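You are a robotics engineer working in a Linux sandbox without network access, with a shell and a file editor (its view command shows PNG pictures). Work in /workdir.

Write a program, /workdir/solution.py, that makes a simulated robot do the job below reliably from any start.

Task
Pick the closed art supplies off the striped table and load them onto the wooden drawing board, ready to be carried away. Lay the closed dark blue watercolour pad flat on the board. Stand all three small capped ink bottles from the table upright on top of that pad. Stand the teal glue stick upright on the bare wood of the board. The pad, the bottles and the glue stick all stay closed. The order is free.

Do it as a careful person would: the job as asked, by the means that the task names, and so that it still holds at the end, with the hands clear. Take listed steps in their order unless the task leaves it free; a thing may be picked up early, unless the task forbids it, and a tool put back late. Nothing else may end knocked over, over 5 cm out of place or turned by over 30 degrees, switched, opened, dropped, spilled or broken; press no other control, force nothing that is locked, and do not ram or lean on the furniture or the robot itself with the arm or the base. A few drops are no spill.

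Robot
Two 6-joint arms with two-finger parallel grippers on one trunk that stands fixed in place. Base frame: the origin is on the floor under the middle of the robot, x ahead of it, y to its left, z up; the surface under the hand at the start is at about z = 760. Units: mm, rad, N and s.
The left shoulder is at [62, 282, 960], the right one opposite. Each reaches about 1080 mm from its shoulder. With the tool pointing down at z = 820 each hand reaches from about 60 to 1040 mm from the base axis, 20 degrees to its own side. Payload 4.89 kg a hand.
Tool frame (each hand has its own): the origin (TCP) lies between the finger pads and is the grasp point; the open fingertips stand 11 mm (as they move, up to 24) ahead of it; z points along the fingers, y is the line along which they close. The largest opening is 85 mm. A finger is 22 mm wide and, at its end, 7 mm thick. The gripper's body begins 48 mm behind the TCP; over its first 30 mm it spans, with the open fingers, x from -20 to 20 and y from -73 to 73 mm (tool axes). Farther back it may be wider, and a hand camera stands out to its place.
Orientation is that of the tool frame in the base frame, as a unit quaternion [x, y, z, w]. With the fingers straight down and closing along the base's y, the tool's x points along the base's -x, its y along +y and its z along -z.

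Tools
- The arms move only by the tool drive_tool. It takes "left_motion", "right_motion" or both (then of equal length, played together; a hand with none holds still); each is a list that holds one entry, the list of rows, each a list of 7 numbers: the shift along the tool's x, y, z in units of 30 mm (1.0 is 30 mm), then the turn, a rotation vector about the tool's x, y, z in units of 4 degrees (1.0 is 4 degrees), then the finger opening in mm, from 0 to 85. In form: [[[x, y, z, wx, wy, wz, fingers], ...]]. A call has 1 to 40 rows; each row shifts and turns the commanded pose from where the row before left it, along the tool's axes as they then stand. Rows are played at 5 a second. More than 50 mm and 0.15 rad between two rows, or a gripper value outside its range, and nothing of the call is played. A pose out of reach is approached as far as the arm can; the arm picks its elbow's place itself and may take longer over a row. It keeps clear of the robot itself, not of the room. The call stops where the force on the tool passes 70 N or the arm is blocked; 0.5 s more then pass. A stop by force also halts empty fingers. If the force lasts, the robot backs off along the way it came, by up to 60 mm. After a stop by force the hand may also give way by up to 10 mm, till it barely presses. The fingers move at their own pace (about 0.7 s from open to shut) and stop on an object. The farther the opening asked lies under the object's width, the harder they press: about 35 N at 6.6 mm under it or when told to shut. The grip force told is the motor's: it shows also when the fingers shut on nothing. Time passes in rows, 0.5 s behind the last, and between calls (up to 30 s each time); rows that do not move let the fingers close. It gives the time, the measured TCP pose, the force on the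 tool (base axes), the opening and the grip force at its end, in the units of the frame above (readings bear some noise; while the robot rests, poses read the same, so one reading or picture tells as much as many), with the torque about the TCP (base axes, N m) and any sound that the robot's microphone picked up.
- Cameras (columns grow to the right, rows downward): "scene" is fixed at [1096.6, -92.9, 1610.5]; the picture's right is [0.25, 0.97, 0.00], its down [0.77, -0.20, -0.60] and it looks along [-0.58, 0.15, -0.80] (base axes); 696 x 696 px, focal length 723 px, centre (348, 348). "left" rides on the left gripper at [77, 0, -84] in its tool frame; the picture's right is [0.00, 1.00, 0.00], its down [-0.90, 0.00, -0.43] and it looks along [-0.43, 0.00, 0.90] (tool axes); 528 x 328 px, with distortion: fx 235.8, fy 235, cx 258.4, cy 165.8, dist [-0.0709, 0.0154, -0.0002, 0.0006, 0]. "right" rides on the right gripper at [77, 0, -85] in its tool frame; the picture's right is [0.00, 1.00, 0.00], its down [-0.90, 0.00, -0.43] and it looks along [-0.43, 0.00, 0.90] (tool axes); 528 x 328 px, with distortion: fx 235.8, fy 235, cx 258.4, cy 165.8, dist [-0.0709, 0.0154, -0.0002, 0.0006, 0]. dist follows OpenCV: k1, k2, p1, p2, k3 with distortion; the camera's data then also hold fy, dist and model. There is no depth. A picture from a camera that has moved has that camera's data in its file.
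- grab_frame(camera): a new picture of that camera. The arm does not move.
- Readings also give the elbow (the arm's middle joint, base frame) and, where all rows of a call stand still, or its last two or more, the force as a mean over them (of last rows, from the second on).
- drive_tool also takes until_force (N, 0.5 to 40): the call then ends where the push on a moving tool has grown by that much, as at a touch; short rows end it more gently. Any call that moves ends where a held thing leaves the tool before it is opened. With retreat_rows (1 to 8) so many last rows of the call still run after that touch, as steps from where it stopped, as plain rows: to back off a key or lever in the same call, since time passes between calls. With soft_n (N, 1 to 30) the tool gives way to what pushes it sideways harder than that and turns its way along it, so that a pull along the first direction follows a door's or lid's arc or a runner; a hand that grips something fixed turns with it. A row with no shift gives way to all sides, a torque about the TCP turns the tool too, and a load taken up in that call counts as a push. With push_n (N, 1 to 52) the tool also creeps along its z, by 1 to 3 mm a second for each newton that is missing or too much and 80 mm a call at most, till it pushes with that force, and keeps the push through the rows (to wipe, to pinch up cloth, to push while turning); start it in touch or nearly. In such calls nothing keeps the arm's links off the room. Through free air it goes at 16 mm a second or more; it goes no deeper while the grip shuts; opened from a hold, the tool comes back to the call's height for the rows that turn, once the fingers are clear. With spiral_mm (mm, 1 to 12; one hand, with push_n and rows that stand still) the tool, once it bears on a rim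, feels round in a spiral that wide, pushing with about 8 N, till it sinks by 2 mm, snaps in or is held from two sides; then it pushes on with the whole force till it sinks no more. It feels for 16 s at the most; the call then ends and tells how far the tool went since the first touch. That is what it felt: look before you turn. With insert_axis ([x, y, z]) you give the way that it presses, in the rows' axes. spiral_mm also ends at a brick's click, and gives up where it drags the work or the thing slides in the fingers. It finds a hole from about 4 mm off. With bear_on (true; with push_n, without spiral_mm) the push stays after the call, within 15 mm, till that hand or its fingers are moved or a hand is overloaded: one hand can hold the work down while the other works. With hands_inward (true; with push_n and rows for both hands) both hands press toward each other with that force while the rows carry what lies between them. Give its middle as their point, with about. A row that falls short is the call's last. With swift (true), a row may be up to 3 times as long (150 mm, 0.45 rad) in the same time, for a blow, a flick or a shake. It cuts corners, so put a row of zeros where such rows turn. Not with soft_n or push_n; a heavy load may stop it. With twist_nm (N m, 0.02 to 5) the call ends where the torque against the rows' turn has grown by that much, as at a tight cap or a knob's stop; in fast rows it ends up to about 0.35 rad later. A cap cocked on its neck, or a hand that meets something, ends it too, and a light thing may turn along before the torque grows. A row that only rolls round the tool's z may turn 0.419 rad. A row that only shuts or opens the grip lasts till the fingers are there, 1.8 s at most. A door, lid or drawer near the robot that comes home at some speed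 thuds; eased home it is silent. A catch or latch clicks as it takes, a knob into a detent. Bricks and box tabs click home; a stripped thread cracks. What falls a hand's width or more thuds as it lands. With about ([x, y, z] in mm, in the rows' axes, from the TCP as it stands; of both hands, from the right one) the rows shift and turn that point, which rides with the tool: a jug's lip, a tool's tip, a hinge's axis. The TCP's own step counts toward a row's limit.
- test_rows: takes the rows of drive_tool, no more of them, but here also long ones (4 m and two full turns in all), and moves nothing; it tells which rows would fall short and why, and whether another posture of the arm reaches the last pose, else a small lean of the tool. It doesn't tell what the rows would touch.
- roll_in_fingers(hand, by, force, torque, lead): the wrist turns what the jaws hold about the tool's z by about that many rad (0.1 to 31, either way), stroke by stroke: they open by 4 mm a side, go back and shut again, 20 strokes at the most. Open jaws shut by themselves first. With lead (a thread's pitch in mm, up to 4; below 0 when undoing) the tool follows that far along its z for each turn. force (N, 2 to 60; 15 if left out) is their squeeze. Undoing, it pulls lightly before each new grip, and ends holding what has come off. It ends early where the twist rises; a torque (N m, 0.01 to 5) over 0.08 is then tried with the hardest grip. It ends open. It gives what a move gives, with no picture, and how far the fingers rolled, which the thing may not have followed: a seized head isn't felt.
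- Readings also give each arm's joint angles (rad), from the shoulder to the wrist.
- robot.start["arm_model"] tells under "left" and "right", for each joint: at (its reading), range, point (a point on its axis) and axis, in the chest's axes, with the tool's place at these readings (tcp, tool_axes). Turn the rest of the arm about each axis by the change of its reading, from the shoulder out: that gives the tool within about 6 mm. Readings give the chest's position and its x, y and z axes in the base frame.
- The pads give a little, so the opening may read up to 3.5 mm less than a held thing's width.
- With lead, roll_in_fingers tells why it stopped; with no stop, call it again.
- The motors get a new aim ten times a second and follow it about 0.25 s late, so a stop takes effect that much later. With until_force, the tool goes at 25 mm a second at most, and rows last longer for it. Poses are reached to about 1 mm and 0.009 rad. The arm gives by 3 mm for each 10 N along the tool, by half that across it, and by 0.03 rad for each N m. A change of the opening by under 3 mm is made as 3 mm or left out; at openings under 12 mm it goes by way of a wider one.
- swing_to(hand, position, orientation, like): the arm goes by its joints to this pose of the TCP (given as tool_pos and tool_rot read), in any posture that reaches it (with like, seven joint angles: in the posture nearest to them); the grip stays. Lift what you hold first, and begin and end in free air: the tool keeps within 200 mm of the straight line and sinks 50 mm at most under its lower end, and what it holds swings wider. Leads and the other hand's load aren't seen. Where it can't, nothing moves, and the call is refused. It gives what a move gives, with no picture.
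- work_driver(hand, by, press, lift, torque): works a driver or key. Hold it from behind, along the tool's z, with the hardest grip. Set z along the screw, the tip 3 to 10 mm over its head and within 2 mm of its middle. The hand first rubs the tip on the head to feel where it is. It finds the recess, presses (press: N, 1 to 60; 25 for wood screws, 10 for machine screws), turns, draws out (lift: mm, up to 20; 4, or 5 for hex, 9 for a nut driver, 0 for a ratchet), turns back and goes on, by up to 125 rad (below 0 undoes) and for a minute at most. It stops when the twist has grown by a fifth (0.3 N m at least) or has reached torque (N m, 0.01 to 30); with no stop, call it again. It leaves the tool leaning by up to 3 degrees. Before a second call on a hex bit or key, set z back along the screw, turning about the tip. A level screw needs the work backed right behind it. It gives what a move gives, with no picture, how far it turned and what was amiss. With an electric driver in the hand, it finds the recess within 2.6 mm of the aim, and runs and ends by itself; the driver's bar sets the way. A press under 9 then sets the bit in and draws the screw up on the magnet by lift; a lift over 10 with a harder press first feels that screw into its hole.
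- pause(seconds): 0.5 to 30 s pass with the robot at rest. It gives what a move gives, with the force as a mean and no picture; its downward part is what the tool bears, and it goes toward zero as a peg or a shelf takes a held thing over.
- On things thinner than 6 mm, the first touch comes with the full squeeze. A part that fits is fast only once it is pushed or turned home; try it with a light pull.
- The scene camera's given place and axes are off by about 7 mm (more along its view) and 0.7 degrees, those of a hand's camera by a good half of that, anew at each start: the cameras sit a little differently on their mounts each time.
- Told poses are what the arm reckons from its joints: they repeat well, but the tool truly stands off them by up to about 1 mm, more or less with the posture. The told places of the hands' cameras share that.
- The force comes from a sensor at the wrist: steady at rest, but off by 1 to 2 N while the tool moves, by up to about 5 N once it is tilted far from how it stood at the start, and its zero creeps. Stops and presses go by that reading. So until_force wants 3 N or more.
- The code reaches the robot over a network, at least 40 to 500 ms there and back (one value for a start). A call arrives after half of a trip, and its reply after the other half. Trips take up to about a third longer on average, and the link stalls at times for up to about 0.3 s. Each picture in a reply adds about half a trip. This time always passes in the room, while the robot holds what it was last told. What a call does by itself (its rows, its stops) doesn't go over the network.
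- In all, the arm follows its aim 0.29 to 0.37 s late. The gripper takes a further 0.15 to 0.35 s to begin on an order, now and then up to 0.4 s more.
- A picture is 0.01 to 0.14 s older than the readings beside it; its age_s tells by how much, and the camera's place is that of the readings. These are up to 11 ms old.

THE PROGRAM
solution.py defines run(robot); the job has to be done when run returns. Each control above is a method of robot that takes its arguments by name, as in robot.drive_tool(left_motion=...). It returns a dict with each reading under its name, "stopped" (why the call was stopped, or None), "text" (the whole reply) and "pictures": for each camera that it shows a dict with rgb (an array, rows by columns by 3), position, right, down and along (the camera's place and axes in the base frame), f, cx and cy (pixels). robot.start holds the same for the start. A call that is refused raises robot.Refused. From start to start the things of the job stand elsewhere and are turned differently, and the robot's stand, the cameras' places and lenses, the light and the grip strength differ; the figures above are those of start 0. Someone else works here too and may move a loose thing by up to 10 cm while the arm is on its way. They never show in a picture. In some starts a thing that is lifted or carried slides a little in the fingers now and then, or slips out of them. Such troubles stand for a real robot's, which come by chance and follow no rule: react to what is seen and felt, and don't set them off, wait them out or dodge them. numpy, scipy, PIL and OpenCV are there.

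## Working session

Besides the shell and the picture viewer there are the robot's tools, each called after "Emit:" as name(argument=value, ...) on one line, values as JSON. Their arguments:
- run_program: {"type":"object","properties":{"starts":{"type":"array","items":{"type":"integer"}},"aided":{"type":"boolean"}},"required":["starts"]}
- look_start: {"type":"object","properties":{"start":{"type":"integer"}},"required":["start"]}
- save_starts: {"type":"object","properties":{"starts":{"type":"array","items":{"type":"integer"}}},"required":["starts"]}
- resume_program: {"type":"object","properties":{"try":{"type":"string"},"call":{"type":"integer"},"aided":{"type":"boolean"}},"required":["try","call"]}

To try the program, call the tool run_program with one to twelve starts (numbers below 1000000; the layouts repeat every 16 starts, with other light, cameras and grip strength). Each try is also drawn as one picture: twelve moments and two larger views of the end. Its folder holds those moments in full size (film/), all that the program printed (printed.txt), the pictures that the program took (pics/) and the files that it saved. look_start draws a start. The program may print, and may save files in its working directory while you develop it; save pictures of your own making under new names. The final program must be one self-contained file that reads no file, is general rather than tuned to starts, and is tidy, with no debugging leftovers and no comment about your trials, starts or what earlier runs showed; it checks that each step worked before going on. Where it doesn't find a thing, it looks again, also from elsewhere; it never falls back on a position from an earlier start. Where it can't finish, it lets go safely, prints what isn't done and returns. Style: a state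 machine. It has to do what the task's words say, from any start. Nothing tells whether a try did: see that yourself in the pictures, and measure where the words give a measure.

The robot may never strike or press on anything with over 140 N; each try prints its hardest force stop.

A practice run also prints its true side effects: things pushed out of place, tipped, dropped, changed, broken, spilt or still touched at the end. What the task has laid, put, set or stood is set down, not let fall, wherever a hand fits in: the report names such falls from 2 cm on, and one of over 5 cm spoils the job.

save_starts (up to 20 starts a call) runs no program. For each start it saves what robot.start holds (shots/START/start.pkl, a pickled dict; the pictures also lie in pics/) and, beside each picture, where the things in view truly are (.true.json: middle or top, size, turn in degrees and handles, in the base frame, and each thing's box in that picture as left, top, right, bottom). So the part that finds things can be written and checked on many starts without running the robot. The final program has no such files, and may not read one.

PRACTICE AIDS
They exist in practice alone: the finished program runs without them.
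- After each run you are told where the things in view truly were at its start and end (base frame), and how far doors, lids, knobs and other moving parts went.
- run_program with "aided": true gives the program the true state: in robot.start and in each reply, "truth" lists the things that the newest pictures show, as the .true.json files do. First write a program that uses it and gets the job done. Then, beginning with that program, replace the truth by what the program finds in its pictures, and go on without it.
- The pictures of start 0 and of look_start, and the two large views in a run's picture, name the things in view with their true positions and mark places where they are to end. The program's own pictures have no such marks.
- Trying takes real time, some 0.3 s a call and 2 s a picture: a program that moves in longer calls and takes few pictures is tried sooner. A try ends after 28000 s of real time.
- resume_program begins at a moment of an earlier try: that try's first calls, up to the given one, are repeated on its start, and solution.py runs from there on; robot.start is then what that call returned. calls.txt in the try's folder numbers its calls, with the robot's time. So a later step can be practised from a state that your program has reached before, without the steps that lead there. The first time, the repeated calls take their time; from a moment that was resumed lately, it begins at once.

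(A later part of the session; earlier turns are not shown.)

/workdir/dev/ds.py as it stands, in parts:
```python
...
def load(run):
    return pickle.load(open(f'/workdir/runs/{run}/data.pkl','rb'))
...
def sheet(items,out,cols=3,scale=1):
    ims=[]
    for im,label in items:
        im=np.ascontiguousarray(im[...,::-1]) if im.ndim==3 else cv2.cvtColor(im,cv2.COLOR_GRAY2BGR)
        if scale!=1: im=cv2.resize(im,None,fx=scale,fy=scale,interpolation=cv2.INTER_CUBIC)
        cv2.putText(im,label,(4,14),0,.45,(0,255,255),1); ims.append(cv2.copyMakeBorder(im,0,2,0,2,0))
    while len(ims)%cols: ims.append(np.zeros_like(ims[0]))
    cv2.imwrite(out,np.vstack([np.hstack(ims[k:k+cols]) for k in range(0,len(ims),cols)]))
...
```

```bash
cd /workdir; cat dev/p_see.py
```

```text
# ---------------------------------------------------------------- seeing

TABLE_AREA = (250.0, 1250.0, -760.0, 800.0)
SURE_FIT, LEAST_FIT = 0.55, 0.36


def station(left, right):
    """Viewing poses for both hands, each given as x, y, z and the heading in degrees."""
    return {hand: Pose(np.array(pose[:3], float), pose[3] * DEG) for hand, pose in zip(HANDS, (left, right))}


STATIONS = (station((680, 230, 1100, 180), (680, -190, 1100, 180)),
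            station((830, 330, 1060, 180), (780, -70, 1060, 180)),
            station((480, 370, 1100, 180), (480, -200, 1100, 180)))
SIDE_STATIONS = (station((700, 480, 1080, 90), (660, -130, 1080, 100)),
                 station((680, 130, 1080, 260), (660, -400, 1080, 270)))


def ramp(value, zero, one):
    return np.clip((value - zero) / (one - zero), 0, 1)


def tones(rgb):
    """Each pixel's warmth (red over blue), greenness and brightness."""
    smooth = cv2.GaussianBlur(np.asarray(rgb, np.float32), (0, 0), 0.8) + 4
    red, green, blue = np.moveaxis(np.log(smooth), 2, 0)
    return red - blue, green - (red + blue) / 2, smooth.mean(axis=2)


def wood_brightness(warm, light):
    wooden = (warm > 0.42) & (warm < 1.1)
    return float(np.percentile(light[wooden] if wooden.mean() > 0.03 else light, 75))


def white_balance(rgb):
    """A camera's colour cast and the brightness of pale wood, from a wide view of the table and the paper on it."""
    warm, green, light = tones(rgb)
    cast = np.percentile(warm, 75) - 0.68
    wood = wood_brightness(warm - cast, light)
    paper = (np.abs(warm - cast) < 0.2) & (light > 1.25 * wood) & (np.max(rgb, axis=2) < 250)
    if paper.mean() > 0.005:
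        return np.median(warm[paper]), np.median(green[paper]), wood
    return cast, np.percentile(green, 85) - 0.11, wood


def colour_maps(rgb, balance):
    """How much each pixel looks like each material, from 0 to 1."""
    warm, green, light = tones(rgb)
    warm, green = warm - balance[0], green - balance[1]
    light = light / np.clip(wood_brightness(warm, light), 0.85 * balance[2], 1.15 * balance[2])
    cold, grey = ramp(warm, -0.12, -0.34) * ramp(light, 1.35, 1.1), ramp(np.abs(green), 0.14, 0.08)
    wood = ramp(warm, 0.3, 0.38) * ramp(green, -0.16, -0.11) * ramp(light, 0.3, 0.44)
    blue = cold * ramp(green, 0.18, 0.1)
    black = grey * ramp(np.abs(warm - 0.07), 0.42, 0.25) * ramp(light, 0.72, 0.56)
    maps = {"blue": blue,
            "black": black,
            "red": ramp(green, -0.11, -0.16) * ramp(warm, 0.5, 0.8),
            "teal": cold * ramp(green, 0.12, 0.2),
            "green": ramp(green, 0.14, 0.22) * ramp(light, 0.55, 0.42) * ramp(warm, -0.24, -0.08),
            "white": grey * ramp(np.abs(warm - 0.08), 0.28, 0.18) * ramp(light, 0.45, 0.6) * ramp(light, 1.5, 1.3),
            "object": (1 - wood - blue) * ramp(light, 1.4, 1.2),
            "board": wood * ramp(light, 0.72, 0.88) * (1 - 0.5 * ramp(warm, 0.5, 0.6)) + 0.5 * (blue + black),
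            "table": cv2.erode(ramp(cv2.GaussianBlur(warm, (0, 0), 1.5), 0.5, 0.56), np.ones((5, 5))),
            "stripe": cv2.GaussianBlur(ramp(green, 0.0, 0.1), (0, 0), 2)}
    return {name: layer.astype(np.float32) for name, layer in maps.items()}


class View:
    """A hand camera's picture as colour maps, and which pixels the robot's own hand leaves free."""

    def __init__(self, hand, picture, balance, mount, own_balls):
        self.hand = hand
        self.told = np.array([picture[key] for key in ("position", "right", "down", "along")], float)
        self.remount(mount)
        self.focal = np.array([picture["f"], picture.get("fy", picture["f"])])
        self.middle = np.array([picture["cx"], picture["cy"]])
        self.distortion = picture.get("dist", (0,) * 5)
        self.maps = colour_maps(picture["rgb"], balance)
        self.free = np.ones_like(self.maps["blue"])
        self.free[-22:] = 0
        for ball in own_balls:
            ray = ball[:3] - self.position
            if ray @ self.axes[2] > ball[3] + 15:
                self.hide(circle(ball[:3], ray / np.linalg.norm(ray), ball[3] + 5))

    def remount(self, mount):
        """Corrects the camera's told place by a shift and a turn in its own axes."""
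        self.position = self.told[0] + mount[:3] @ self.told[1:]
        self.axes = Rotation.from_rotvec(mount[3:]).as_matrix() @ self.told[1:]

    def project(self, points):
        local = (points - self.position) @ self.axes.T
        slope = local[..., :2] / np.maximum(local[..., 2:], 1.0)
        r2 = np.minimum(np.sum(slope ** 2, axis=-1, keepdims=True), 2.5)
        k1, k2, _, _, k3 = self.distortion
        pixels = self.middle + self.focal * slope * (1 + r2 * (k1 + r2 * (k2 + r2 * k3)))
        return np.clip(pixels, -1000, 1500).astype(np.float32)

    def hide(self, points):
        cv2.fillConvexPoly(self.free, cv2.convexHull(self.project(points)).round().astype(np.int32), 0)

    def nearness(self, points):
        return (400 / np.linalg.norm(points - self.position, axis=-1)) ** 3

    def sample(self, colour, points):
        """The colour at a grid of points, and how much each sample counts."""
        pixels = self.project(points)
        value, free = (cv2.remap(layer, pixels, None, cv2.INTER_LINEAR) for layer in (self.maps[colour], self.free))
        return value, free * self.nearness(points)

    def match(self, thing):
        """How well a round thing's outline fits the colours, at most 1, and the share of it that is in sight."""
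        parts = thing.kind.parts
        outlines = self.project(np.vstack([thing.rims(-1), thing.rims(5)]))
        low = np.maximum(np.min(outlines, axis=(0, 1)), 0).astype(int)
        high = np.minimum(np.max(outlines, axis=(0, 1)) + 2, self.free.shape[::-1]).astype(int)
        if np.any(high - low < 4):
            return 0.0, 0.0
        window = np.s_[low[1]:high[1], low[0]:high[0]]
        hulls = [cv2.convexHull(outline - low.astype(np.float32)) for outline in outlines]
        shapes = [cv2.fillConvexPoly(np.zeros(high[::-1] - low[::-1], np.uint8), (hull * 16).astype(np.int32), 255,
                                     cv2.LINE_AA, 4) / np.float32(255) for hull in hulls]
        free, covered, inside, seen = self.free[window], 0, [], []
        nearest_first = range(len(parts))[::-1 if (self.position - thing.centre) @ thing.axis > 0 else 1]
        for k in nearest_first:
            shown = shapes[k] * (1 - covered) * free
            covered = np.maximum(covered, shapes[k])
            inside.append(np.sum(shown * self.maps[parts[k][3]][window]))
            seen.append(np.sum(shown))
        halo = [shapes[len(parts) + k] * (1 - covered) * free for k in range(len(parts))]
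        around = sum(np.sum(ring * (self.maps[part[3]][window] + 2 * self.maps["red"][window]))
                     for ring, part in zip(halo, parts))
        whole = cv2.contourArea(cv2.convexHull(np.vstack(hulls[:len(parts)])))
        return sum(inside) / (sum(seen) + 1) - around / (np.sum(halo) + 1), min(1.0, sum(seen) / whole)


def climb(score, start, steps, halvings=3):
    """A pattern search for the numbers that give the highest score."""
    best, value = np.array(start, float), score(start)
    for moves in (np.diag(steps) / 2 ** k for k in range(halvings + 1)):
        for _ in range(12):
            before = value
            for move in (*moves, *-moves):
                trial = score(best + move)
                if trial > value:
                    best, value = best + move, trial
            if value == before:
                break
    return best, value


def blend(views, colour, points):
    """The views' mean colour at a grid of points, and where any of them sees it."""
    samples = [view.sample(colour, points) for view in views]
    weight = sum(w for _, w in samples)
    return (sum(v * w for v, w in samples) / (weight + 1e-6)).astype(np.float32), weight > 0.02


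def table_grid(z, step):
    x, y = np.meshgrid(np.arange(*TABLE_AREA[:2], step), np.arange(*TABLE_AREA[2:], step), indexing="ij")
    return np.stack([x, y, np.full_like(x, z)], axis=-1)


def fit_mounts(views):
    """How each camera truly sits on its hand: the way in which all views agree on the table's stripes."""
    spread = np.tile([4.0] * 3 + [0.007] * 3, 2)
    grid = table_grid(TABLE_Z, 7.0)
    trust = np.array([np.prod(view.sample("table", grid), axis=0) > 0.1 for view in views])
    edgy = np.abs(blend(views, "stripe", grid)[0] - 0.5) < 0.4
    chosen = edgy & (trust.sum(axis=0) > 1)
    points, trust = grid[chosen][None], trust[:, chosen]

    def mounts(numbers):
        return dict(zip(HANDS, (numbers * spread).reshape(2, 6)))

    def mismatch(numbers):
        for view in views:
            view.remount(mounts(numbers)[view.hand])
        values = np.vstack([view.sample("stripe", points)[0] for view in views])
        return np.append((values - (values * trust).sum(axis=0) / trust.sum(axis=0))[trust], 0.1 * numbers)

    def slopes(numbers):
        return np.column_stack([(mismatch(numbers + d) - mismatch(numbers - d)) / 0.3 for d in 0.15 * np.eye(12)])

    if not chosen.any():
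        return mounts(np.zeros(12))
    return mounts(least_squares(mismatch, np.zeros(12), slopes, bounds=(-4, 4), loss="soft_l1", f_scale=0.1, max_nfev=10).x)


def fit_slab(views, colour, slab):
    """The nearby place where the slab's top covers most of its colour, and the share of the top that shows it."""
    along, across = (np.linspace(-size / 2 + 1, size / 2 - 1, 60) for size in slab.size[:2])

    def placed(numbers):
        return Slab(flat(numbers, slab.centre[2]), numbers[2], slab.size)

    def evidence(numbers):
        value, seen = blend(views, colour, placed(numbers).point(along[:, None, None], across[None, :, None]))
        return (2 * value - 1) * seen, seen

    best, _ = climb(lambda n: evidence(n)[0].sum(), [*slab.centre[:2], slab.yaw], [4, 4, 6 / slab.size[0]])
    signs, seen = evidence(best)
    return placed(best), (1 + signs.sum() / max(seen.sum(), 150)) / 2


def find_slab(views, colour, size, floor):
    """The best place on the whole table for a slab of this colour and size."""
    step = 6.0
    grid = table_grid(floor + size[2], step)
    value, seen = blend(views, colour, grid)
    evidence = np.where(seen, 2 * value - 1, -0.05).astype(np.float32)
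    offsets = step * np.stack([*np.mgrid[-40:41, -40:41], np.zeros((81, 81))], axis=-1)
    best = -np.inf, None
    for yaw in np.arange(0, 180, 4) * DEG:
        stamp = ramp(Slab(np.zeros(3), yaw, size).inset(offsets), -step / 2, step / 2).astype(np.float32)
        cover = cv2.filter2D(evidence, -1, stamp, borderType=cv2.BORDER_CONSTANT)
        if cover.max() > best[0]:
            best = cover.max(), Slab(flat(grid.reshape(-1, 3)[cover.argmax()], floor), yaw, size)
    return fit_slab(views, colour, best[1])


def round_score(views, thing):
    fits = np.array([view.match(thing) for view in views]).reshape(-1, 2)
    weights = fits[:, 1] * [view.nearness(thing.centre) for view in views]
    return fits[:, 0] @ weights / (weights.sum() + 0.1)


def lying(kind, middle, yaw):
    return Round(kind, middle + UP * kind.radius - unit(yaw) * kind.height / 2, unit(yaw))


def fit_round(views, thing, floor):
    """The nearby place, standing or lying as the thing does, where it fits the views best, and how well."""
    def placed(numbers):
        middle = flat(numbers, floor)
        return Round(thing.kind, middle) if thing.upright else lying(thing.kind, middle, numbers[2])

    views = [view for view in views if view.match(thing)[1] > 0.25]
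    start = [*thing.centre[:2]] + [thing.yaw] * (not thing.upright)
    best, value = climb(lambda numbers: round_score(views, placed(numbers)), start, [4, 4, 0.2][:len(start)], 2)
    return placed(best), value


def colour_peaks(views, colour, z, radius, count):
    """The places at a height where discs of this colour stand out most."""
    step = 4.0
    grid = table_grid(z, step)
    value = cv2.GaussianBlur(blend(views, colour, grid)[0], (0, 0), 0.6 * radius / step)
    value -= 0.7 * cv2.GaussianBlur(value, (0, 0), 2.5 * radius / step)
    peaks = (value == cv2.dilate(value, np.ones((7, 7)))) & (value > 0.15)
    return grid[peaks][np.argsort(-value[peaks])[:count]]


def find_rounds(views, kind, scene):
    """The things of a kind, best fit first. Lying ones are sought where too few are clearly standing."""
    _, _, cap_radius, cap_colour = kind.parts[-1]
    fits = []
    for peak in colour_peaks(views, cap_colour, TABLE_Z + kind.height - 10, cap_radius, 4 + 2 * WANTED[kind]):
        floor = scene.floor_at(peak)
        fits.append(fit_round(views, Round(kind, flat(peak, floor)), floor))
    if len(distinct(fits, SURE_FIT)) < WANTED[kind]:
        for peak in colour_peaks(views, cap_colour, TABLE_Z + kind.radius + 6, cap_radius, 4 + 2 * WANTED[kind]):
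            floor = scene.floor_at(peak)
            guesses = [lying(kind, flat(peak, floor) - 0.25 * kind.height * unit(yaw), yaw)
                       for yaw in np.arange(0, 360, 20) * DEG]
            fits.append(fit_round(views, max(guesses, key=lambda guess: round_score(views, guess)), floor))
    return distinct(fits, LEAST_FIT)[:WANTED[kind]]


def distinct(fits, least):
    things = []
    for thing, score in sorted(fits, key=lambda fit: -fit[1]):
        if score > least and all(apart(thing.centre, other.centre) > 37 for other in things):
            things.append(thing)
    return things


def read_scene(views):
    board, board_fit = find_slab(views, "board", BOARD_SIZE, TABLE_Z)
    pad, pad_fit = find_slab(views, "blue", PAD_SIZE, TABLE_Z)
    if board.inset(pad.centre) > 0:
        pad, pad_fit = fit_slab(views, "blue", replace(pad, centre=flat(pad.centre, board.top)))
    scene = Scene(board if board_fit > 0.68 else None, pad if pad_fit > 0.4 else None)
    scene.supplies = [thing for kind in WANTED for thing in find_rounds(views, kind, scene)]
    scene.jars = [Round(JAR, flat(peak, TABLE_Z)) for peak in colour_peaks(views, "green", TABLE_Z + 30, 45, 2)]
    grid = table_grid(TABLE_Z, 10.0)
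    bare = cv2.erode(blend(views, "table", grid)[0], np.ones((7, 7))) > 0.7
    scene.bare_table = list(grid[::3, ::3][bare[::3, ::3]])
    return scene


class Eyes:
    """Takes the hand cameras' pictures, corrected for each camera's colour cast and mounting."""

    def __init__(self, robot, arms):
        self.robot, self.arms = robot, arms
        self.balance = {}
        self.mount = dict.fromkeys(HANDS, np.zeros(6))

    def look(self, hand, without=()):
        picture = self.robot.grab_frame(camera=hand)["pictures"][hand]
        if hand not in self.balance:
            self.balance[hand] = white_balance(picture["rgb"])
        own_balls = hand_balls(self.arms.pose(hand), self.arms.width(hand))
        view = View(hand, picture, self.balance[hand], self.mount[hand], own_balls)
        for thing in without:
            view.hide(np.vstack(thing.rims(2)))
        return view

    def look_from(self, stations):
        views = []
        for station in stations:
            self.arms.move_both(station, step=45)
            views += [self.look(hand) for hand in HANDS]
        return views

    def calibrate(self, views):
        self.mount = fit_mounts(views)
        for view in views:
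            view.remount(self.mount[view.hand])
```

```bash
cd /workdir; cat dev/p_plan.py; cat dev/e3.py
```

```text
# ---------------------------------------------------------------- planning

TRAVEL_Z = TABLE_Z + 200
PAD_LEAN = 5 * DEG
PAD_FORCE = 28.0
MIN_ROOM = 6.0


@dataclass
class PadHold:
    """Both hands at the pad's short ends: the left one on the `axis` side, the jaws open by `jaws`."""
    centre: np.ndarray
    axis: float
    jaws: float

    def hands(self, gap, lift=0.0):
        """The poses with the fingertips `gap` off the ends and just above the pad's underside."""
        tip, c, s = tip_reach(self.jaws), np.cos(PAD_LEAN), np.sin(PAD_LEAN)
        out = PAD_SIZE[0] / 2 + gap + 11 * c + tip * s
        middle = self.centre + UP * (lift + 1.5 + tip * c + 11 * s)
        return {"left": Pose(middle + out * unit(self.axis), self.axis, PAD_LEAN),
                "right": Pose(middle - out * unit(self.axis), self.axis + np.pi, PAD_LEAN)}

    def clearance(self, gap, lift, things):
        poses = self.hands(gap, lift)
        room = min(pose_clearance(hand, poses[hand], self.jaws, things) for hand in HANDS)
        if room > -np.inf and gap_between(*(arm_balls(hand, poses[hand]) for hand in HANDS)) < 25:
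            return -np.inf
        return room


def axis_choices(yaw):
    """The ways along a pad that put the left hand at one end and the right hand at the other."""
    axes = [yaw % np.pi + k * np.pi for k in (-1, 0, 1)]
    return sorted((a for a in axes if -25 * DEG < a < 185 * DEG), key=lambda a: abs(a - 75 * DEG))


def plan_pad_grip(pad, things):
    """How to hold the pad and the gap to go down at, or None where there is no room."""
    for gap in (14, 10, 7):
        for jaws in (72, 55, 40):
            for axis in axis_choices(pad.yaw):
                hold = PadHold(pad.centre, axis, jaws)
                if all(hold.clearance(g, lift, things) > MIN_ROOM for g in (0, gap) for lift in (0, 20, 50, 120)):
                    return hold, gap
    return None


def plan_pad_place(board, jaws, things):
    """Where the pad goes: square on the board, well inside it, toward the side that both arms reach."""
    best = np.inf, None
    for turn in (0, np.pi / 2):
        length, width = PAD_SIZE[:2] if turn == 0 else PAD_SIZE[1::-1]
        room_x, room_y = (BOARD_SIZE[0] - length) / 2 - 28, (BOARD_SIZE[1] - width) / 2 - 28
        for axis in axis_choices(board.yaw + turn):
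            for along in np.linspace(-room_x, room_x, 5):
                for across in np.linspace(-room_y, room_y, 3):
                    hold = PadHold(board.point(along, across), axis, jaws)
                    cost = (apart(hold.centre, shoulder("right")) + 120 * abs(axis - 90 * DEG)
                            + 0.9 * abs(across) + 0.8 * (room_x - abs(along)))
                    outline = Slab(hold.centre, axis, PAD_SIZE)
                    if (cost < best[0] and all(outline.inset(t.centre) < -t.kind.radius - 25 for t in things)
                            and all(hold.clearance(12, lift, things) > 12 for lift in (0, 40, 110))):
                        best = cost, hold
    return best[1]


def plan_pad_carry(start, end, things):
    """The lowest level way for pad and hands, as a list of holds; None if there is none."""
    count = int(max(apart(start.centre, end.centre) / 10, abs(end.axis - start.axis) / 0.05, 4))
    shares = np.cumsum(np.minimum(np.minimum(np.arange(count + 3), np.arange(count + 3, 0, -1)), 3))
    for z in TABLE_Z + np.array([24, 45, 82, 115, 140]):
        for bow in (0, -50, 50, -100, -150):
            way = [PadHold(flat(start.centre + s * (end.centre - start.centre), z) + bow * np.sin(np.pi * s) * unit(0),
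                           start.axis + s * (end.axis - start.axis), start.jaws) for s in shares / shares[-1]]
            if all(hold.clearance(0, 0, things) > min(14, start.clearance(0, 0, things) - 1)
                   and all(t.centre[2] + t.kind.height / 2 + 14 < z
                           or Slab(hold.centre, hold.axis, PAD_SIZE).inset(t.centre) < -t.kind.radius - 14 for t in things)
                   and hold.centre[0] > min(start.centre[0], end.centre[0]) - 30 for hold in way[2::2]):
                return way
    return None


@dataclass
class Transfer:
    """One hand's way to take a round thing and stand it on `spot`."""
    hand: str
    grip: Pose
    release: Pose
    spot: np.ndarray
    cost: float


def jaws_for(kind):
    return 2 * kind.radius + 30


def approach(pose, back=75):
    """The pose from which the fingers slide in around a thing."""
    return pose.shifted(back * (UP - pose.axes[:, 2]) / np.linalg.norm(UP - pose.axes[:, 2]))


def reach_room(hand, pose, opening, things, floor):
    """The least room on the way down to a pose and in it."""
    room = np.inf
    for stage in (pose, approach(pose, 25), approach(pose), approach(pose).at_height(TRAVEL_Z)):
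        room = min(room, pose_clearance(hand, stage, opening, things))
        if room < MIN_ROOM:
            return -np.inf
    balls = hand_balls(pose, opening)
    camera = balls[balls[:, 3] > 15]
    return room if np.min(camera[:, 2] - camera[:, 3]) > floor + 22 else -np.inf


def best_heading(hand, pos, lean, opening, things, floor, headings=None):
    """The pose at this place that is roomy and easy for the wrist, with its cost."""
    natural = bearing(hand, pos) + np.pi
    best = np.inf, None
    for heading in natural + np.arange(-165, 166, 15) * DEG if headings is None else headings:
        pose = Pose(pos, heading, lean)
        cost = 6 * abs(heading - natural)
        if cost < best[0]:
            cost += 400 / min(max(reach_room(hand, pose, opening, things, floor), 1e-3), 30)
            if cost < min(best[0], 1e3):
                best = cost, pose
    return best


def plan_transfer(thing, spots, things, hands=HANDS):
    kind, best = thing.kind, None
    for lean in np.array([0, 15, 25, 35, 45]) * DEG:
        for hand in hands:
            if best is not None and best.cost < 50 * lean + 27:
                continue
            grip_cost, grip = best_heading(hand, thing.foot + UP * kind.grip_height, lean, jaws_for(kind), things,
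                                           thing.foot[2])
            for rank, spot in enumerate(spots if grip else ()):
                cost, release = best_heading(hand, spot + UP * kind.grip_height, lean, jaws_for(kind) - 8, things, spot[2])
                cost += grip_cost + 50 * lean + 3 * rank
                if release and (best is None or cost < best.cost):
                    best = Transfer(hand, grip, release, spot, cost)
    return best


def plan_carry(hand, start, end, kind, things):
    """The lowest level way that takes the held thing clear of everything, as the poses at its two ends."""
    lowest = max(start.pos[2] + 25, end.pos[2] + 18, TABLE_Z + 35 + kind.grip_height)
    for z in lowest + np.arange(0, 140, 15):
        a, b = start.at_height(z), end.at_height(z)
        way = polyline([a, b], 15)
        below = np.array([[*(p.pos - UP * (kind.grip_height - h)), 0] for p in way for h in (0, 20, 40)])
        high = [t for t in things if np.min(t.distance(below[:, :3])) < kind.radius + 10
                and t.centre[2] + t.kind.height / 2 + 12 > z - kind.grip_height]
        if not high and all(pose_clearance(hand, p, 2 * kind.radius, things) > MIN_ROOM + 2 for p in way):
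            return a, b
    return None
import pickle
import functools
print=functools.partial(print,file=open("log.txt","w"),flush=True)
np.set_printoptions(precision=1, suppress=True, linewidth=160)
REST={'left':Pose(np.array([520.,400,1100])),'right':Pose(np.array([520.,-250,1100]))}
def run(robot):
    A=Arms(robot); T={}; data=[]
    def snap(c,tag):
        r=robot.grab_frame(camera=c)
        for t in r['truth']: T[t['name']]=t
        data.append(dict(tag=tag,cam=c,pic=r['pictures'][c],truth=r['truth'],known=dict(T),reading={k:v for k,v in A.reading.items() if k not in('pictures','truth','text')}))
    def log(tag,st=None):
        if st: print('   ',tag,'STOP',st[:130], A.reading['time'])
        for l in A.reading['text'].split('\n'):
            if 'sound' in l or 'heard' in l: print('   ',tag,l)
    def slab(n,size):
        t=T[n]; return Slab(flat(t['centre'],round(t['foot_top_z'][0])),t['yaw']*DEG,size)
    def rnd(n):
        t=T[n]; k=GLUE if 'glue' in n else BOTTLE if 'ink' in n else Kind('jar',((0,t['size'][0]/2),(t['size'][2],t['size'][0]/2)))
        return Round(k,flat(t['centre'],t['foot_top_z'][0]))
    def others(n=None): return [rnd(m) for m in T if m!=n and (m.endswith('ink bottle') or m=='glue stick' or m.endswith(' jar'))]
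    def rest(tag):
        A.play({h:polyline([A.pose(h),A.pose(h).at_height(max(TRAVEL_Z,A.pose(h).pos[2])),REST[h]],45) for h in HANDS})
        snap('left',tag);snap('right',tag)
    def short(n): t=T[n]; return n[:14],t['centre'],'tilt',t.get('tilt'),'yaw',t.get('yaw')
    try:
        rest('survey')
        A.move('left',Pose(np.array([820.,220,1060]))); snap('left','far'); A.move('left',REST['left'])
        PADN='small watercolour block'
        for attempt in range(5):
            pad=slab(PADN,PAD_SIZE); board=slab('drawing board',BOARD_SIZE)
            if pad.centre[2]>764 and board.inset(pad.corners()).min()>0: break
            g=plan_pad_grip(pad,others()); pl=g and plan_pad_place(board,g[0].jaws,others())
            print('pad',g,pl)
            if not g or not pl: return
            hold,gap=g
            def both(P,step,**o):
                st=A.move_both(P,step,**o); log('pad',st); return st
            for h in HANDS: A.opening[h]=hold.jaws
            both(hold.hands(gap+20,160),40)
            both(hold.hands(gap,100),30)
            snap('left','padhover');snap('right','padhover')
            if apart(T[PADN]['centre'],pad.centre)>3: print('moved at hover',short(PADN)); continue
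            both(hold.hands(gap,25),20)
            both(hold.hands(gap),5,until_force=5)
            snap('left','padlow');snap('right','padlow')
            if apart(T[PADN]['centre'],pad.centre)>3:
                print('moved at low',short(PADN)); both(hold.hands(gap,100),30); continue
            def state(tag):
                l,r=A.pose('left').pos,A.pose('right').pos
                print('  ',tag,'gap',round(apart(l,r),1),'z',np.array([l[2]-A.aim['left'][0][2],r[2]-A.aim['right'][0][2]]),A.force('left'),A.force('right'),short(PADN))
            bite=-3.0
            both(hold.hands(bite),2.5,pressing=True,until_force=40); state('squeeze')
            f=(A.force('left')-A.force('right'))@unit(hold.axis)/2
            bite-=np.clip((PAD_FORCE-f)*0.15,-3,3)
            both(hold.hands(bite),2.5,pressing=True); state(f'squeeze {bite:.1f}')
            way=plan_pad_carry(hold,pl,others()); print('   carry z',way[0].centre[2],len(way))
            both(way[0].hands(bite),8,pressing=True)
            snap('left','padup'); state('up')
            st=A.play({h:[w.hands(bite)[h] for w in way[1:]] for h in HANDS},pressing=True); log('carry',st)
            snap('left','padover'); snap('right','padover'); state('over')
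            if not st:
                both(pl.hands(bite,6),8,pressing=True); state('low')
                both(pl.hands(bite,-1),2,pressing=True); state('down')
            both(pl.hands(12,0),3); state('free')
            for h in HANDS: A.opening[h]=85
            rest('afterpad'); print('  end',short(PADN))
        for n in ['blue ink bottle','red ink bottle','green ink bottle','glue stick']:
          for attempt in range(4):
            pad=slab(PADN,PAD_SIZE); board=slab('drawing board',BOARD_SIZE); th=rnd(n)
            if T[n]['tilt']>10: print(n,'LYING',T[n]); break
            if th.foot[2]>764: break
            if th.kind is BOTTLE:
                spots=[pad.point(a,0) for a in (-56,0,56)]
                spots=sorted([s for s in spots if all(apart(s,o.foot)>45 for o in others(n))],key=lambda s:-apart(s,shoulder('right')))
            else:
                spots=[board.point(a,b) for a in np.linspace(-130,130,7) for b in np.linspace(-85,85,5)]
                spots=sorted([s for s in spots if pad.inset(s)<-55],key=lambda s:apart(s,th.foot)-2*min(-pad.inset(s),100)-2*min(board.inset(s),70))[:4]
            tr=plan_transfer(th,spots,others(n))
            if not tr: print(n,'no plan'); break
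            h=tr.hand; print(n,h,'lean',round(tr.grip.lean/DEG),'head',round(tr.grip.heading/DEG),round(tr.release.heading/DEG),'cost',round(tr.cost))
            away=Pose(np.array([450.,600*SIDE[OTHER[h]],1100]))
            A.opening[h]=jaws_for(th.kind); ap=approach(tr.grip)
            st=A.play({h:polyline([A.pose(h),ap.at_height(TRAVEL_Z),ap],40),OTHER[h]:polyline([A.pose(OTHER[h]),away],45)}); log('go',st)
            snap(h,'hover')
            if apart(T[n]['centre'],th.foot)>3: print('  moved at hover',short(n)); A.move(h,ap.at_height(TRAVEL_Z)); continue
            log('down',A.move(h,tr.grip,step=8,until_force=6))
            snap(h,'low')
            if apart(T[n]['centre'],th.foot)>3: print('  moved at low',short(n)); A.move(h,ap,ap.at_height(TRAVEL_Z)); continue
            w=A.set_jaws(h,2*th.kind.radius-7)
            way=plan_carry(h,tr.grip,tr.release,th.kind,others(n))
            if not way: print('no carry'); A.set_jaws(h,85); A.move(h,ap); break
            st=A.move(h,way[0],step=15); log('lift',st)
            snap(h,'held'); print('  up w',w,A.width(h),A.reading[h+'_grip_force'],short(n),'rel',np.array(T[n]['centre'])-A.pose(h).pos)
            if not st:
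                st=A.move(h,way[1],step=28); log('carry',st)
                snap(h,'over'); print('  over w',A.width(h),short(n),'rel',np.array(T[n]['centre'])-A.pose(h).pos)
            if not st:
                log('lower',A.move(h,tr.release.shifted(UP*14),step=10))
                st=A.move(h,tr.release.shifted(-UP*4),step=2,until_force=4)
                print('  contact',A.pose(h).pos[2]-tr.release.pos[2],bool(st))
            A.set_jaws(h,jaws_for(th.kind)-8); snap(h,'released')
            A.move(h,approach(A.pose(h)),step=20); A.opening[h]=85
            rest('after'); print('  end',short(n))
    finally:
        pickle.dump(data,open('data.pkl','wb'))
```

```bash
cd /workdir; cat dev/ds.py dev/v0.py dev/v5.py dev/t_plan.py dev/mont.py; cat dev/e5.py; ls runs; ls runs/012_* | head -30
```

```text
import pickle,glob,cv2,numpy as np
def load(run):
    return pickle.load(open(f'/workdir/runs/{run}/data.pkl','rb'))
RUNS=['007_start0']+[f'010_start{s}' for s in (3,5,10,13,22,24)]
def sheet(items,out,cols=3,scale=1):
    ims=[]
    for im,label in items:
        im=np.ascontiguousarray(im[...,::-1]) if im.ndim==3 else cv2.cvtColor(im,cv2.COLOR_GRAY2BGR)
        if scale!=1: im=cv2.resize(im,None,fx=scale,fy=scale,interpolation=cv2.INTER_CUBIC)
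        cv2.putText(im,label,(4,14),0,.45,(0,255,255),1); ims.append(cv2.copyMakeBorder(im,0,2,0,2,0))
    while len(ims)%cols: ims.append(np.zeros_like(ims[0]))
    cv2.imwrite(out,np.vstack([np.hstack(ims[k:k+cols]) for k in range(0,len(ims),cols)]))
SURV=[f'011_start{s}' for s in (96,97,98,100,102,103,104,105,107,108,110,111)]
CAL=[f'012_start{s}' for s in (112,115,117,119,120,122,125,126)]
for f in ('p_geom','p_see'): exec(open(f'/workdir/dev/{f}.py').read())
from ds import *
import time
np.set_printoptions(precision=2,suppress=True,linewidth=170)
def pose_of(x):
    r=x['reading']; h=x['cam']
    class R: start=r
    return Arms(R).pose(h), r[h+'_grip_width']
def bal(d): return {h:white_balance([x for x in d if x['cam']==h][0]['pic']['rgb']) for h in HANDS}
def view(x,b,m=None):
    p,w=pose_of(x); return View(x['cam'],x['pic'],b[x['cam']],m[x['cam']] if m else np.zeros(6),hand_balls(p,w))
def paint(V):
    m=V.maps; cols=dict(blue=(0,0,255),teal=(0,255,255),green=(0,255,0),black=(255,0,0),white=(255,255,255))
    im=sum(m[k][...,None]*np.array(c) for k,c in cols.items())+(m['board']-.5*(m['blue']+m['black']))[...,None]*np.array((150,130,0))
    return (np.clip(im,0,255)*(0.35+0.65*V.free[...,None])).astype(np.uint8)
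PADN='small watercolour block'
def err(s,t): return np.r_[(s.centre-t['centre'])[:2],wrap(s.yaw-t['yaw']*DEG,np.pi)/DEG]
exec(open('v4.py').read().split("if __name__")[0])
_d=distinct
def distinct(fits,least):
    if least==LEAST_FIT:
        o=[];
        for t,s in sorted(fits,key=lambda f:-f[1]):
            if all(apart(t.centre,q.centre)>37 for q,_ in o): o.append((t,s))
        SC.append(' '.join(f"{s:.2f}{'' if t.upright else 'L'}" for t,s in o[:WANTED[t.kind]+2]))
    return _d(fits,least)
def report(tag,V,T):
    global SC; SC=[]; t0=time.time(); sc=read_scene(V)
    names=[n for n in T if n.endswith('ink bottle') or n=='glue stick']
    e=[round(min(apart(t.centre,T[n]['centre']) for n in names)) for t in sc.supplies]
    j=T.get('rinsing jar')
    print(tag,'pad',sc.pad and err(sc.pad,T[PADN]).round(),'board',sc.board and err(sc.board,T['drawing board']).round(),e,SC,'jar',[(q.foot-j['centre'])[:2].round().tolist() for q in sc.jars] if j else len(sc.jars),len(sc.bare_table),round(time.time()-t0,1))
    return sc
if __name__=='__main__':
  for r in CAL:
    d=load(r); b={h:white_balance(d[2+i]['pic']['rgb']) for i,h in enumerate(HANDS)}; m=mounts(r,d,b); V=[view(x,b,m) for x in d]
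    report(r[9:],V[:6],d[-1]['known']); report('  all',V,d[-1]['known'])
  for r in RUNS:
    d=load(r); b=bal(d); report(r[9:],[view(x,b) for x in d[-2:]],d[-1]['known'])
import sys,json,time; sys.path.insert(0,'/workdir')
exec(open('/workdir/dev/p_geom.py').read()+open('/workdir/dev/p_plan.py').read())
np.set_printoptions(precision=0,suppress=True)
def layout(s):
    T={}
    for c in ['scene','right','left']:
        for t in json.load(open(f'/workdir/shots/{s}/pics/000_{c}.true.json'))['things']: T[t['name']]=t
    off=np.array(T['blue ink bottle']['centre'])-[700,0,791]
    pad=Slab(flat(T['small watercolour block']['centre'],760),T['small watercolour block']['yaw']*DEG,PAD_SIZE)
    board=Slab(flat(T['drawing board']['centre'],760),T['drawing board']['yaw']*DEG,BOARD_SIZE)
    bs=[Round(BOTTLE,flat(T[c+' ink bottle']['centre'],760)) for c in('blue','red','green')]
    glue=Round(GLUE,flat(T['glue stick']['centre'],760))
    jars=[Round(JAR,off+[1045,11,760]),Round(Kind('j',((0,42),(110,42))),off+[1150,170,760])]
    return pad,board,bs,glue,jars
if __name__=='__main__':
  for s in range(16):
    t0=time.time()
    pad,board,bs,glue,jars=layout(s); th=bs+[glue]+jars
    g=plan_pad_grip(pad,th); pl=plan_pad_place(board,g[0].jaws if g else 72,th)
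    way=g and pl and plan_pad_carry(g[0],pl,th)
    print(s,g and (round(g[0].axis/DEG),g[0].jaws,g[1]),pl and (pl.centre,round(pl.axis/DEG)),way and (way[0].centre[2]-760,len(way)),round(time.time()-t0,1))
import sys,cv2,numpy as np
out=sys.argv[1]; cols=int(sys.argv[2]); fs=sys.argv[3:]
ims=[cv2.imread(f) for f in fs]
H=min(i.shape[0] for i in ims)
ims=[cv2.resize(i,(int(i.shape[1]*H/i.shape[0]),H),interpolation=cv2.INTER_AREA) for i in ims]
W=max(i.shape[1] for i in ims)
ims=[cv2.copyMakeBorder(i,0,2,0,W-i.shape[1]+2,0) for i in ims]
for i,f in zip(ims,fs): cv2.putText(i,f.split('/')[-1][:-4],(4,14),0,.45,(0,255,255),1)
while len(ims)%cols: ims.append(np.zeros_like(ims[0]))
cv2.imwrite(out,np.vstack([np.hstack(ims[k:k+cols]) for k in range(0,len(ims),cols)]))
import pickle
def P(x,y,z,h=180,l=0): return Pose(np.array([x,y,z],float),h*DEG,l*DEG)
ST=[{'left':P(480,370,1100),'right':P(480,-200,1100)},
    {'left':P(680,230,1100),'right':P(680,-190,1100)},
    {'left':P(840,330,1060,180,5),'right':P(790,-70,1060,180,5)},
    {'left':P(700,480,1080,90),'right':P(660,-130,1080,100)},
    {'left':P(680,130,1080,260),'right':P(660,-400,1080,270)}]
def run(robot):
    A=Arms(robot); T={}; data=[]
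    for i,s in enumerate(ST):
        st=A.move_both(s,45)
        if st: print(st)
        for c in HANDS:
            r=robot.grab_frame(camera=c)
            for t in r['truth']: T[t['name']]=t
            data.append(dict(tag=f's{i}',cam=c,pic=r['pictures'][c],truth=r['truth'],known=dict(T),reading={k:v for k,v in A.reading.items() if k not in('pictures','truth','text')}))
    pickle.dump(data,open('data.pkl','wb'))
002_start0
003_start0
004_start1
004_start6
005_start10
006_start0
006_start10
007_start0
007_start10
008_start9
009_start9
010_start10
010_start13
010_start22
010_start24
010_start3
010_start5
011_start100
011_start102
011_start103
011_start104
011_start105
011_start107
011_start108
011_start110
011_start111
011_start96
011_start97
011_start98
012_start112
012_start115
012_start117
012_start119
012_start120
012_start122
012_start125
012_start126
runs/012_start112:
calls.txt
data.pkl
film
film.png
pics
printed.txt
solution.py

runs/012_start115:
calls.txt
data.pkl
film
film.png
pics
printed.txt
solution.py

runs/012_start117:
calls.txt
data.pkl
film
film.png
pics
printed.txt
solution.py

runs/012_start119:
calls.txt
data.pkl
```

View /workdir/start0/pics/000_scene.png

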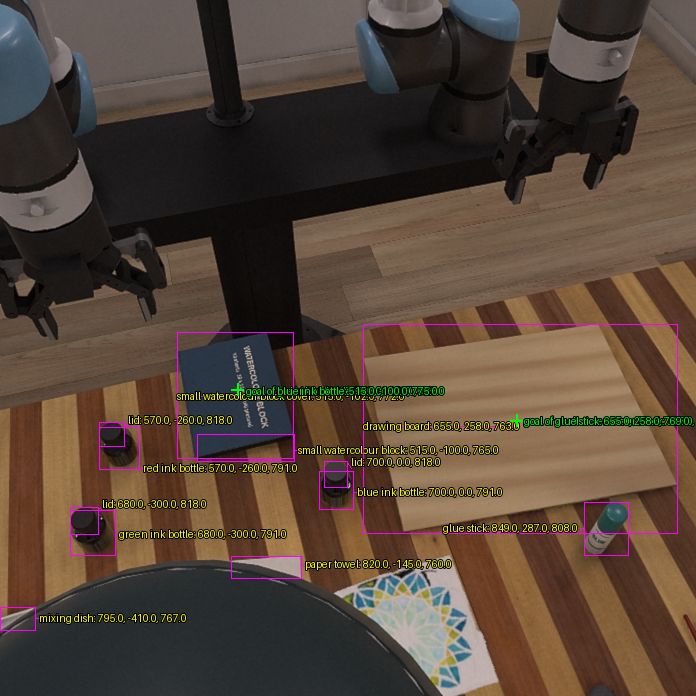

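```bash
cd /workdir/dev; cat v4.py; python -c "
from ds import *
d=load('012_start119')
sheet([(x['pic']['rgb'],x['tag']+x['cam']) for x in d[:6]],'/tmp/a.png',cols=2,scale=1.3)
for n,t in d[-1]['known'].items(): print(n,t.get('centre'),t.get('size'),t.get('yaw'))
"; cat /workdir/runs/010_start22/printed.txt | head -50; cat /workdir/runs/010_start22/log.txt | head -60
```

```text
exec(open('v0.py').read())
import os
def mounts(r,d,b):
    f=f'/tmp/m_{r}.pkl'
    if not os.path.exists(f): pickle.dump(fit_mounts([view(x,b) for x in d if x['tag'] in ('survey','far','padhover','hover','afterpad','s0','s1','s2','s3','s4')]),open(f,'wb'))
    return pickle.load(open(f,'rb'))
if __name__=='__main__':
  for r in RUNS:
    d=load(r); b=bal(d); m=mounts(r,d,b); print(r,*[v*[1,1,1,57,57,57] for v in m.values()]); out={}
    for i,x in enumerate(d):
        T={t['name']:t for t in x['truth']}; V=view(x,b,m)
        if x['tag'] in('hover','low','released'):
            p=pose_of(x)[0].pos; n=min([n for n in T if n.endswith('ink bottle') or n=='glue stick'],key=lambda n:apart(T[n]['centre'],p)); z=T[n]['foot_top_z'][0]
            th=Round(GLUE if 'glue' in n else BOTTLE,flat(T[n]['centre'],z)+[3,3,0]); f,s=fit_round([V],th,lambda p:z)
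            e=pose_of(x)[0].axes[:2,:2].T@(f.foot-T[n]['centre'])[:2]
            out.setdefault(x['tag'],[]).append(f'{n[:2]} {s:.2f} {e.round()}')
        if x['tag'] in('padhover','padlow','over') and PADN in T:
            t=T[PADN]; f,s=fit_slab([V],'blue',Slab(flat(t['centre'],round(t['foot_top_z'][0]))+[3,3,0],t['yaw']*DEG+.02,PAD_SIZE))
            out.setdefault(x['tag'],[]).append(f'{s:.2f} {err(f,t).round()}')
    for k,v in out.items(): print('   ',k,*v)
small watercolour block [507.0, -18.0, 765.0] [180.0, 130.0, 11.0] 179.0
drawing board [550.0, 266.0, 763.0] [360.0, 270.0, 6.0] -172.0
red ink bottle [520.0, -260.0, 791.0] [42.0, 42.0, 62.0] -90.0
green ink bottle [630.0, -300.0, 791.0] [42.0, 42.0, 62.0] -90.0
blue ink bottle [650.0, 0.0, 791.0] [42.0, 42.0, 62.0] -90.0
glue stick [1012.0, 150.0, 808.0] [25.0, 24.0, 97.0] 19.0
lid [520.0, -260.0, 818.0] [28.0, 28.0, 14.0] -90.0
small watercolour block cover [507.0, -17.0, 772.0] None None
paper towel [770.0, -145.0, 760.0] None None
mixing flap [790.0, -215.0, 772.0] None None
pale gold pan [861.0, -189.0, 767.0] [16.0, 18.0, 10.0] -90.0
bright gold pan [861.0, -205.0, 767.0] [16.0, 18.0, 10.0] -90.0
pearl pink pan [861.0, -173.0, 767.0] [16.0, 18.0, 10.0] -90.0
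silver pan [860.0, -221.0, 767.0] [16.0, 18.0, 10.0] -90.0
deep gold pan [861.0, -157.0, 767.0] [16.0, 18.0, 10.0] -90.0
bronze pan [861.0, -125.0, 767.0] [16.0, 18.0, 10.0] -90.0
copper pan [861.0, -141.0, 767.0] [16.0, 18.0, 10.0] -90.0
olive pan [883.0, -125.0, 767.0] [16.0, 18.0, 10.0] -90.0
sap green pan [883.0, -141.0, 767.0] [16.0, 18.0, 10.0] -90.0
forest green pan [883.0, -157.0, 767.0] [16.0, 18.0, 10.0] -90.0
flower painting [843.0, 30.0, 761.0] None None
blank sheet [775.0, 590.0, 760.0] None None
mixing dish [745.0, -410.0, 767.0] [120.0, 85.0, 14.0] -87.0
measuring jug [745.0, -640.0, 832.0] [173.0, 120.0, 145.0] -98.0
sponge [890.0, -400.0, 776.0] None None
mint pan [882.0, -301.0, 767.0] [16.0, 18.0, 10.0] -90.0
pad (PadHold(centre=array([498., -98., 760.]), axis=-0.06981317007977328, jaws=72), 14) PadHold(centre=array([586.2, 225.9, 766. ]), axis=1.3962634015954636, jaws=72)
   squeeze gap 204.3 z [ 0.7 -0. ] [ 8.6 -1.  -1.9] [-6.7  0.3  2.2] ('small watercol', [498.0, -98.0, 765.0], 'tilt', 0, 'yaw', 176.0)
   squeeze -6.0 gap 204.1 z [ 2.1 -0. ] [17.  -1.3 -2. ] [-14.9   0.4   4.4] ('small watercol', [498.0, -98.0, 765.0], 'tilt', 0, 'yaw', 176.0)
   carry z 784.0 36
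   up gap 204.1 z [ 2.  -2.3] [15.7 -0.9 -1.8] [-14.2   0.8  -1.4] ('small watercol', [498.0, -98.0, 789.0], 'tilt', 1, 'yaw', 176.0)
   over gap 204.1 z [ 0.3 -2.8] [ 2.9 17.3 -1.4] [ -3.1 -18.   -0.8] ('small watercol', [586.0, 226.0, 788.0], 'tilt', 1, 'yaw', -100.0)
   low gap 204.0 z [ 0.6 -2.6] [ 4.3 20.5 -0.9] [ -3.6 -19.8  -0.4] ('small watercol', [586.0, 226.0, 788.0], 'tilt', 1, 'yaw', -100.0)
   down gap 204.0 z [0.9 0.5] [ 5.1 18.6 -1.4] [ -5.1 -19.7   5.6] ('small watercol', [586.0, 226.0, 788.0], 'tilt', 1, 'yaw', -100.0)
   free gap 226.7 z [0. 0.] [ 0.6 -0.2 -0.7] [0.1 0.5 0.5] ('small watercol', [586.0, 226.0, 788.0], 'tilt', 1, 'yaw', -100.0)
  end ('small watercol', [586.0, 226.0, 771.0], 'tilt', 0, 'yaw', -100.0)
blue ink bottle left lean 0 head 159 179 cost 27
  up w 41.5 41.5 20.6 ('blue ink bottl', [650.0, 50.0, 828.0], 'tilt', 0, 'yaw', -90.0) rel [ 0.2 -0.3  1.3]
  over w 41.5 ('blue ink bottl', [595.0, 280.0, 828.0], 'tilt', 0, 'yaw', -70.0) rel [-0.2  0.   1.7]
  contact -0.7000000000000455 True
  end ('blue ink bottl', [596.0, 281.0, 809.0], 'tilt', 0, 'yaw', -70.0)
red ink bottle left lean 0 head 136 168 cost 30
  up w 41.5 41.5 20.1 ('red ink bottle', [520.0, -210.0, 827.0], 'tilt', 0, 'yaw', -90.0) rel [ 0.3 -0.4  0.4]
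  over w 41.5 ('red ink bottle', [575.0, 171.0, 828.0], 'tilt', 0, 'yaw', -58.0) rel [-0.3 -0.8  1.4]
  contact -0.6000000000000227 True
  end ('red ink bottle', [577.0, 170.0, 809.0], 'tilt', 0, 'yaw', -58.0)
green ink bottle right lean 0 head 184 252 cost 30
  up w 42.0 42.0 20.4 ('green ink bott', [631.0, -250.0, 888.0], 'tilt', 0, 'yaw', -90.0) rel [1.3 0.6 0.9]
  over w 42.0 ('green ink bott', [584.0, 227.0, 889.0], 'tilt', 1, 'yaw', -22.0) rel [0.  1.3 1.6]
  contact -0.20000000000004547 True
  end ('green ink bott', [586.0, 227.0, 809.0], 'tilt', 0, 'yaw', -22.0)
glue stick left lean 0 head 176 190 cost 27
  up w 27.3 27.3 17.2 ('glue stick', [867.0, 231.0, 843.0], 'tilt', 0, 'yaw', -132.0) rel [-0.5 -0.7 -7.6]
  over w 27.3 ('glue stick', [703.0, 400.0, 845.0], 'tilt', 0, 'yaw', -118.0) rel [-0.1 -0.2 -7. ]
  contact -0.20000000000004547 True
  end ('glue stick', [703.0, 400.0, 814.0], 'tilt', 0, 'yaw', -118.0)
```

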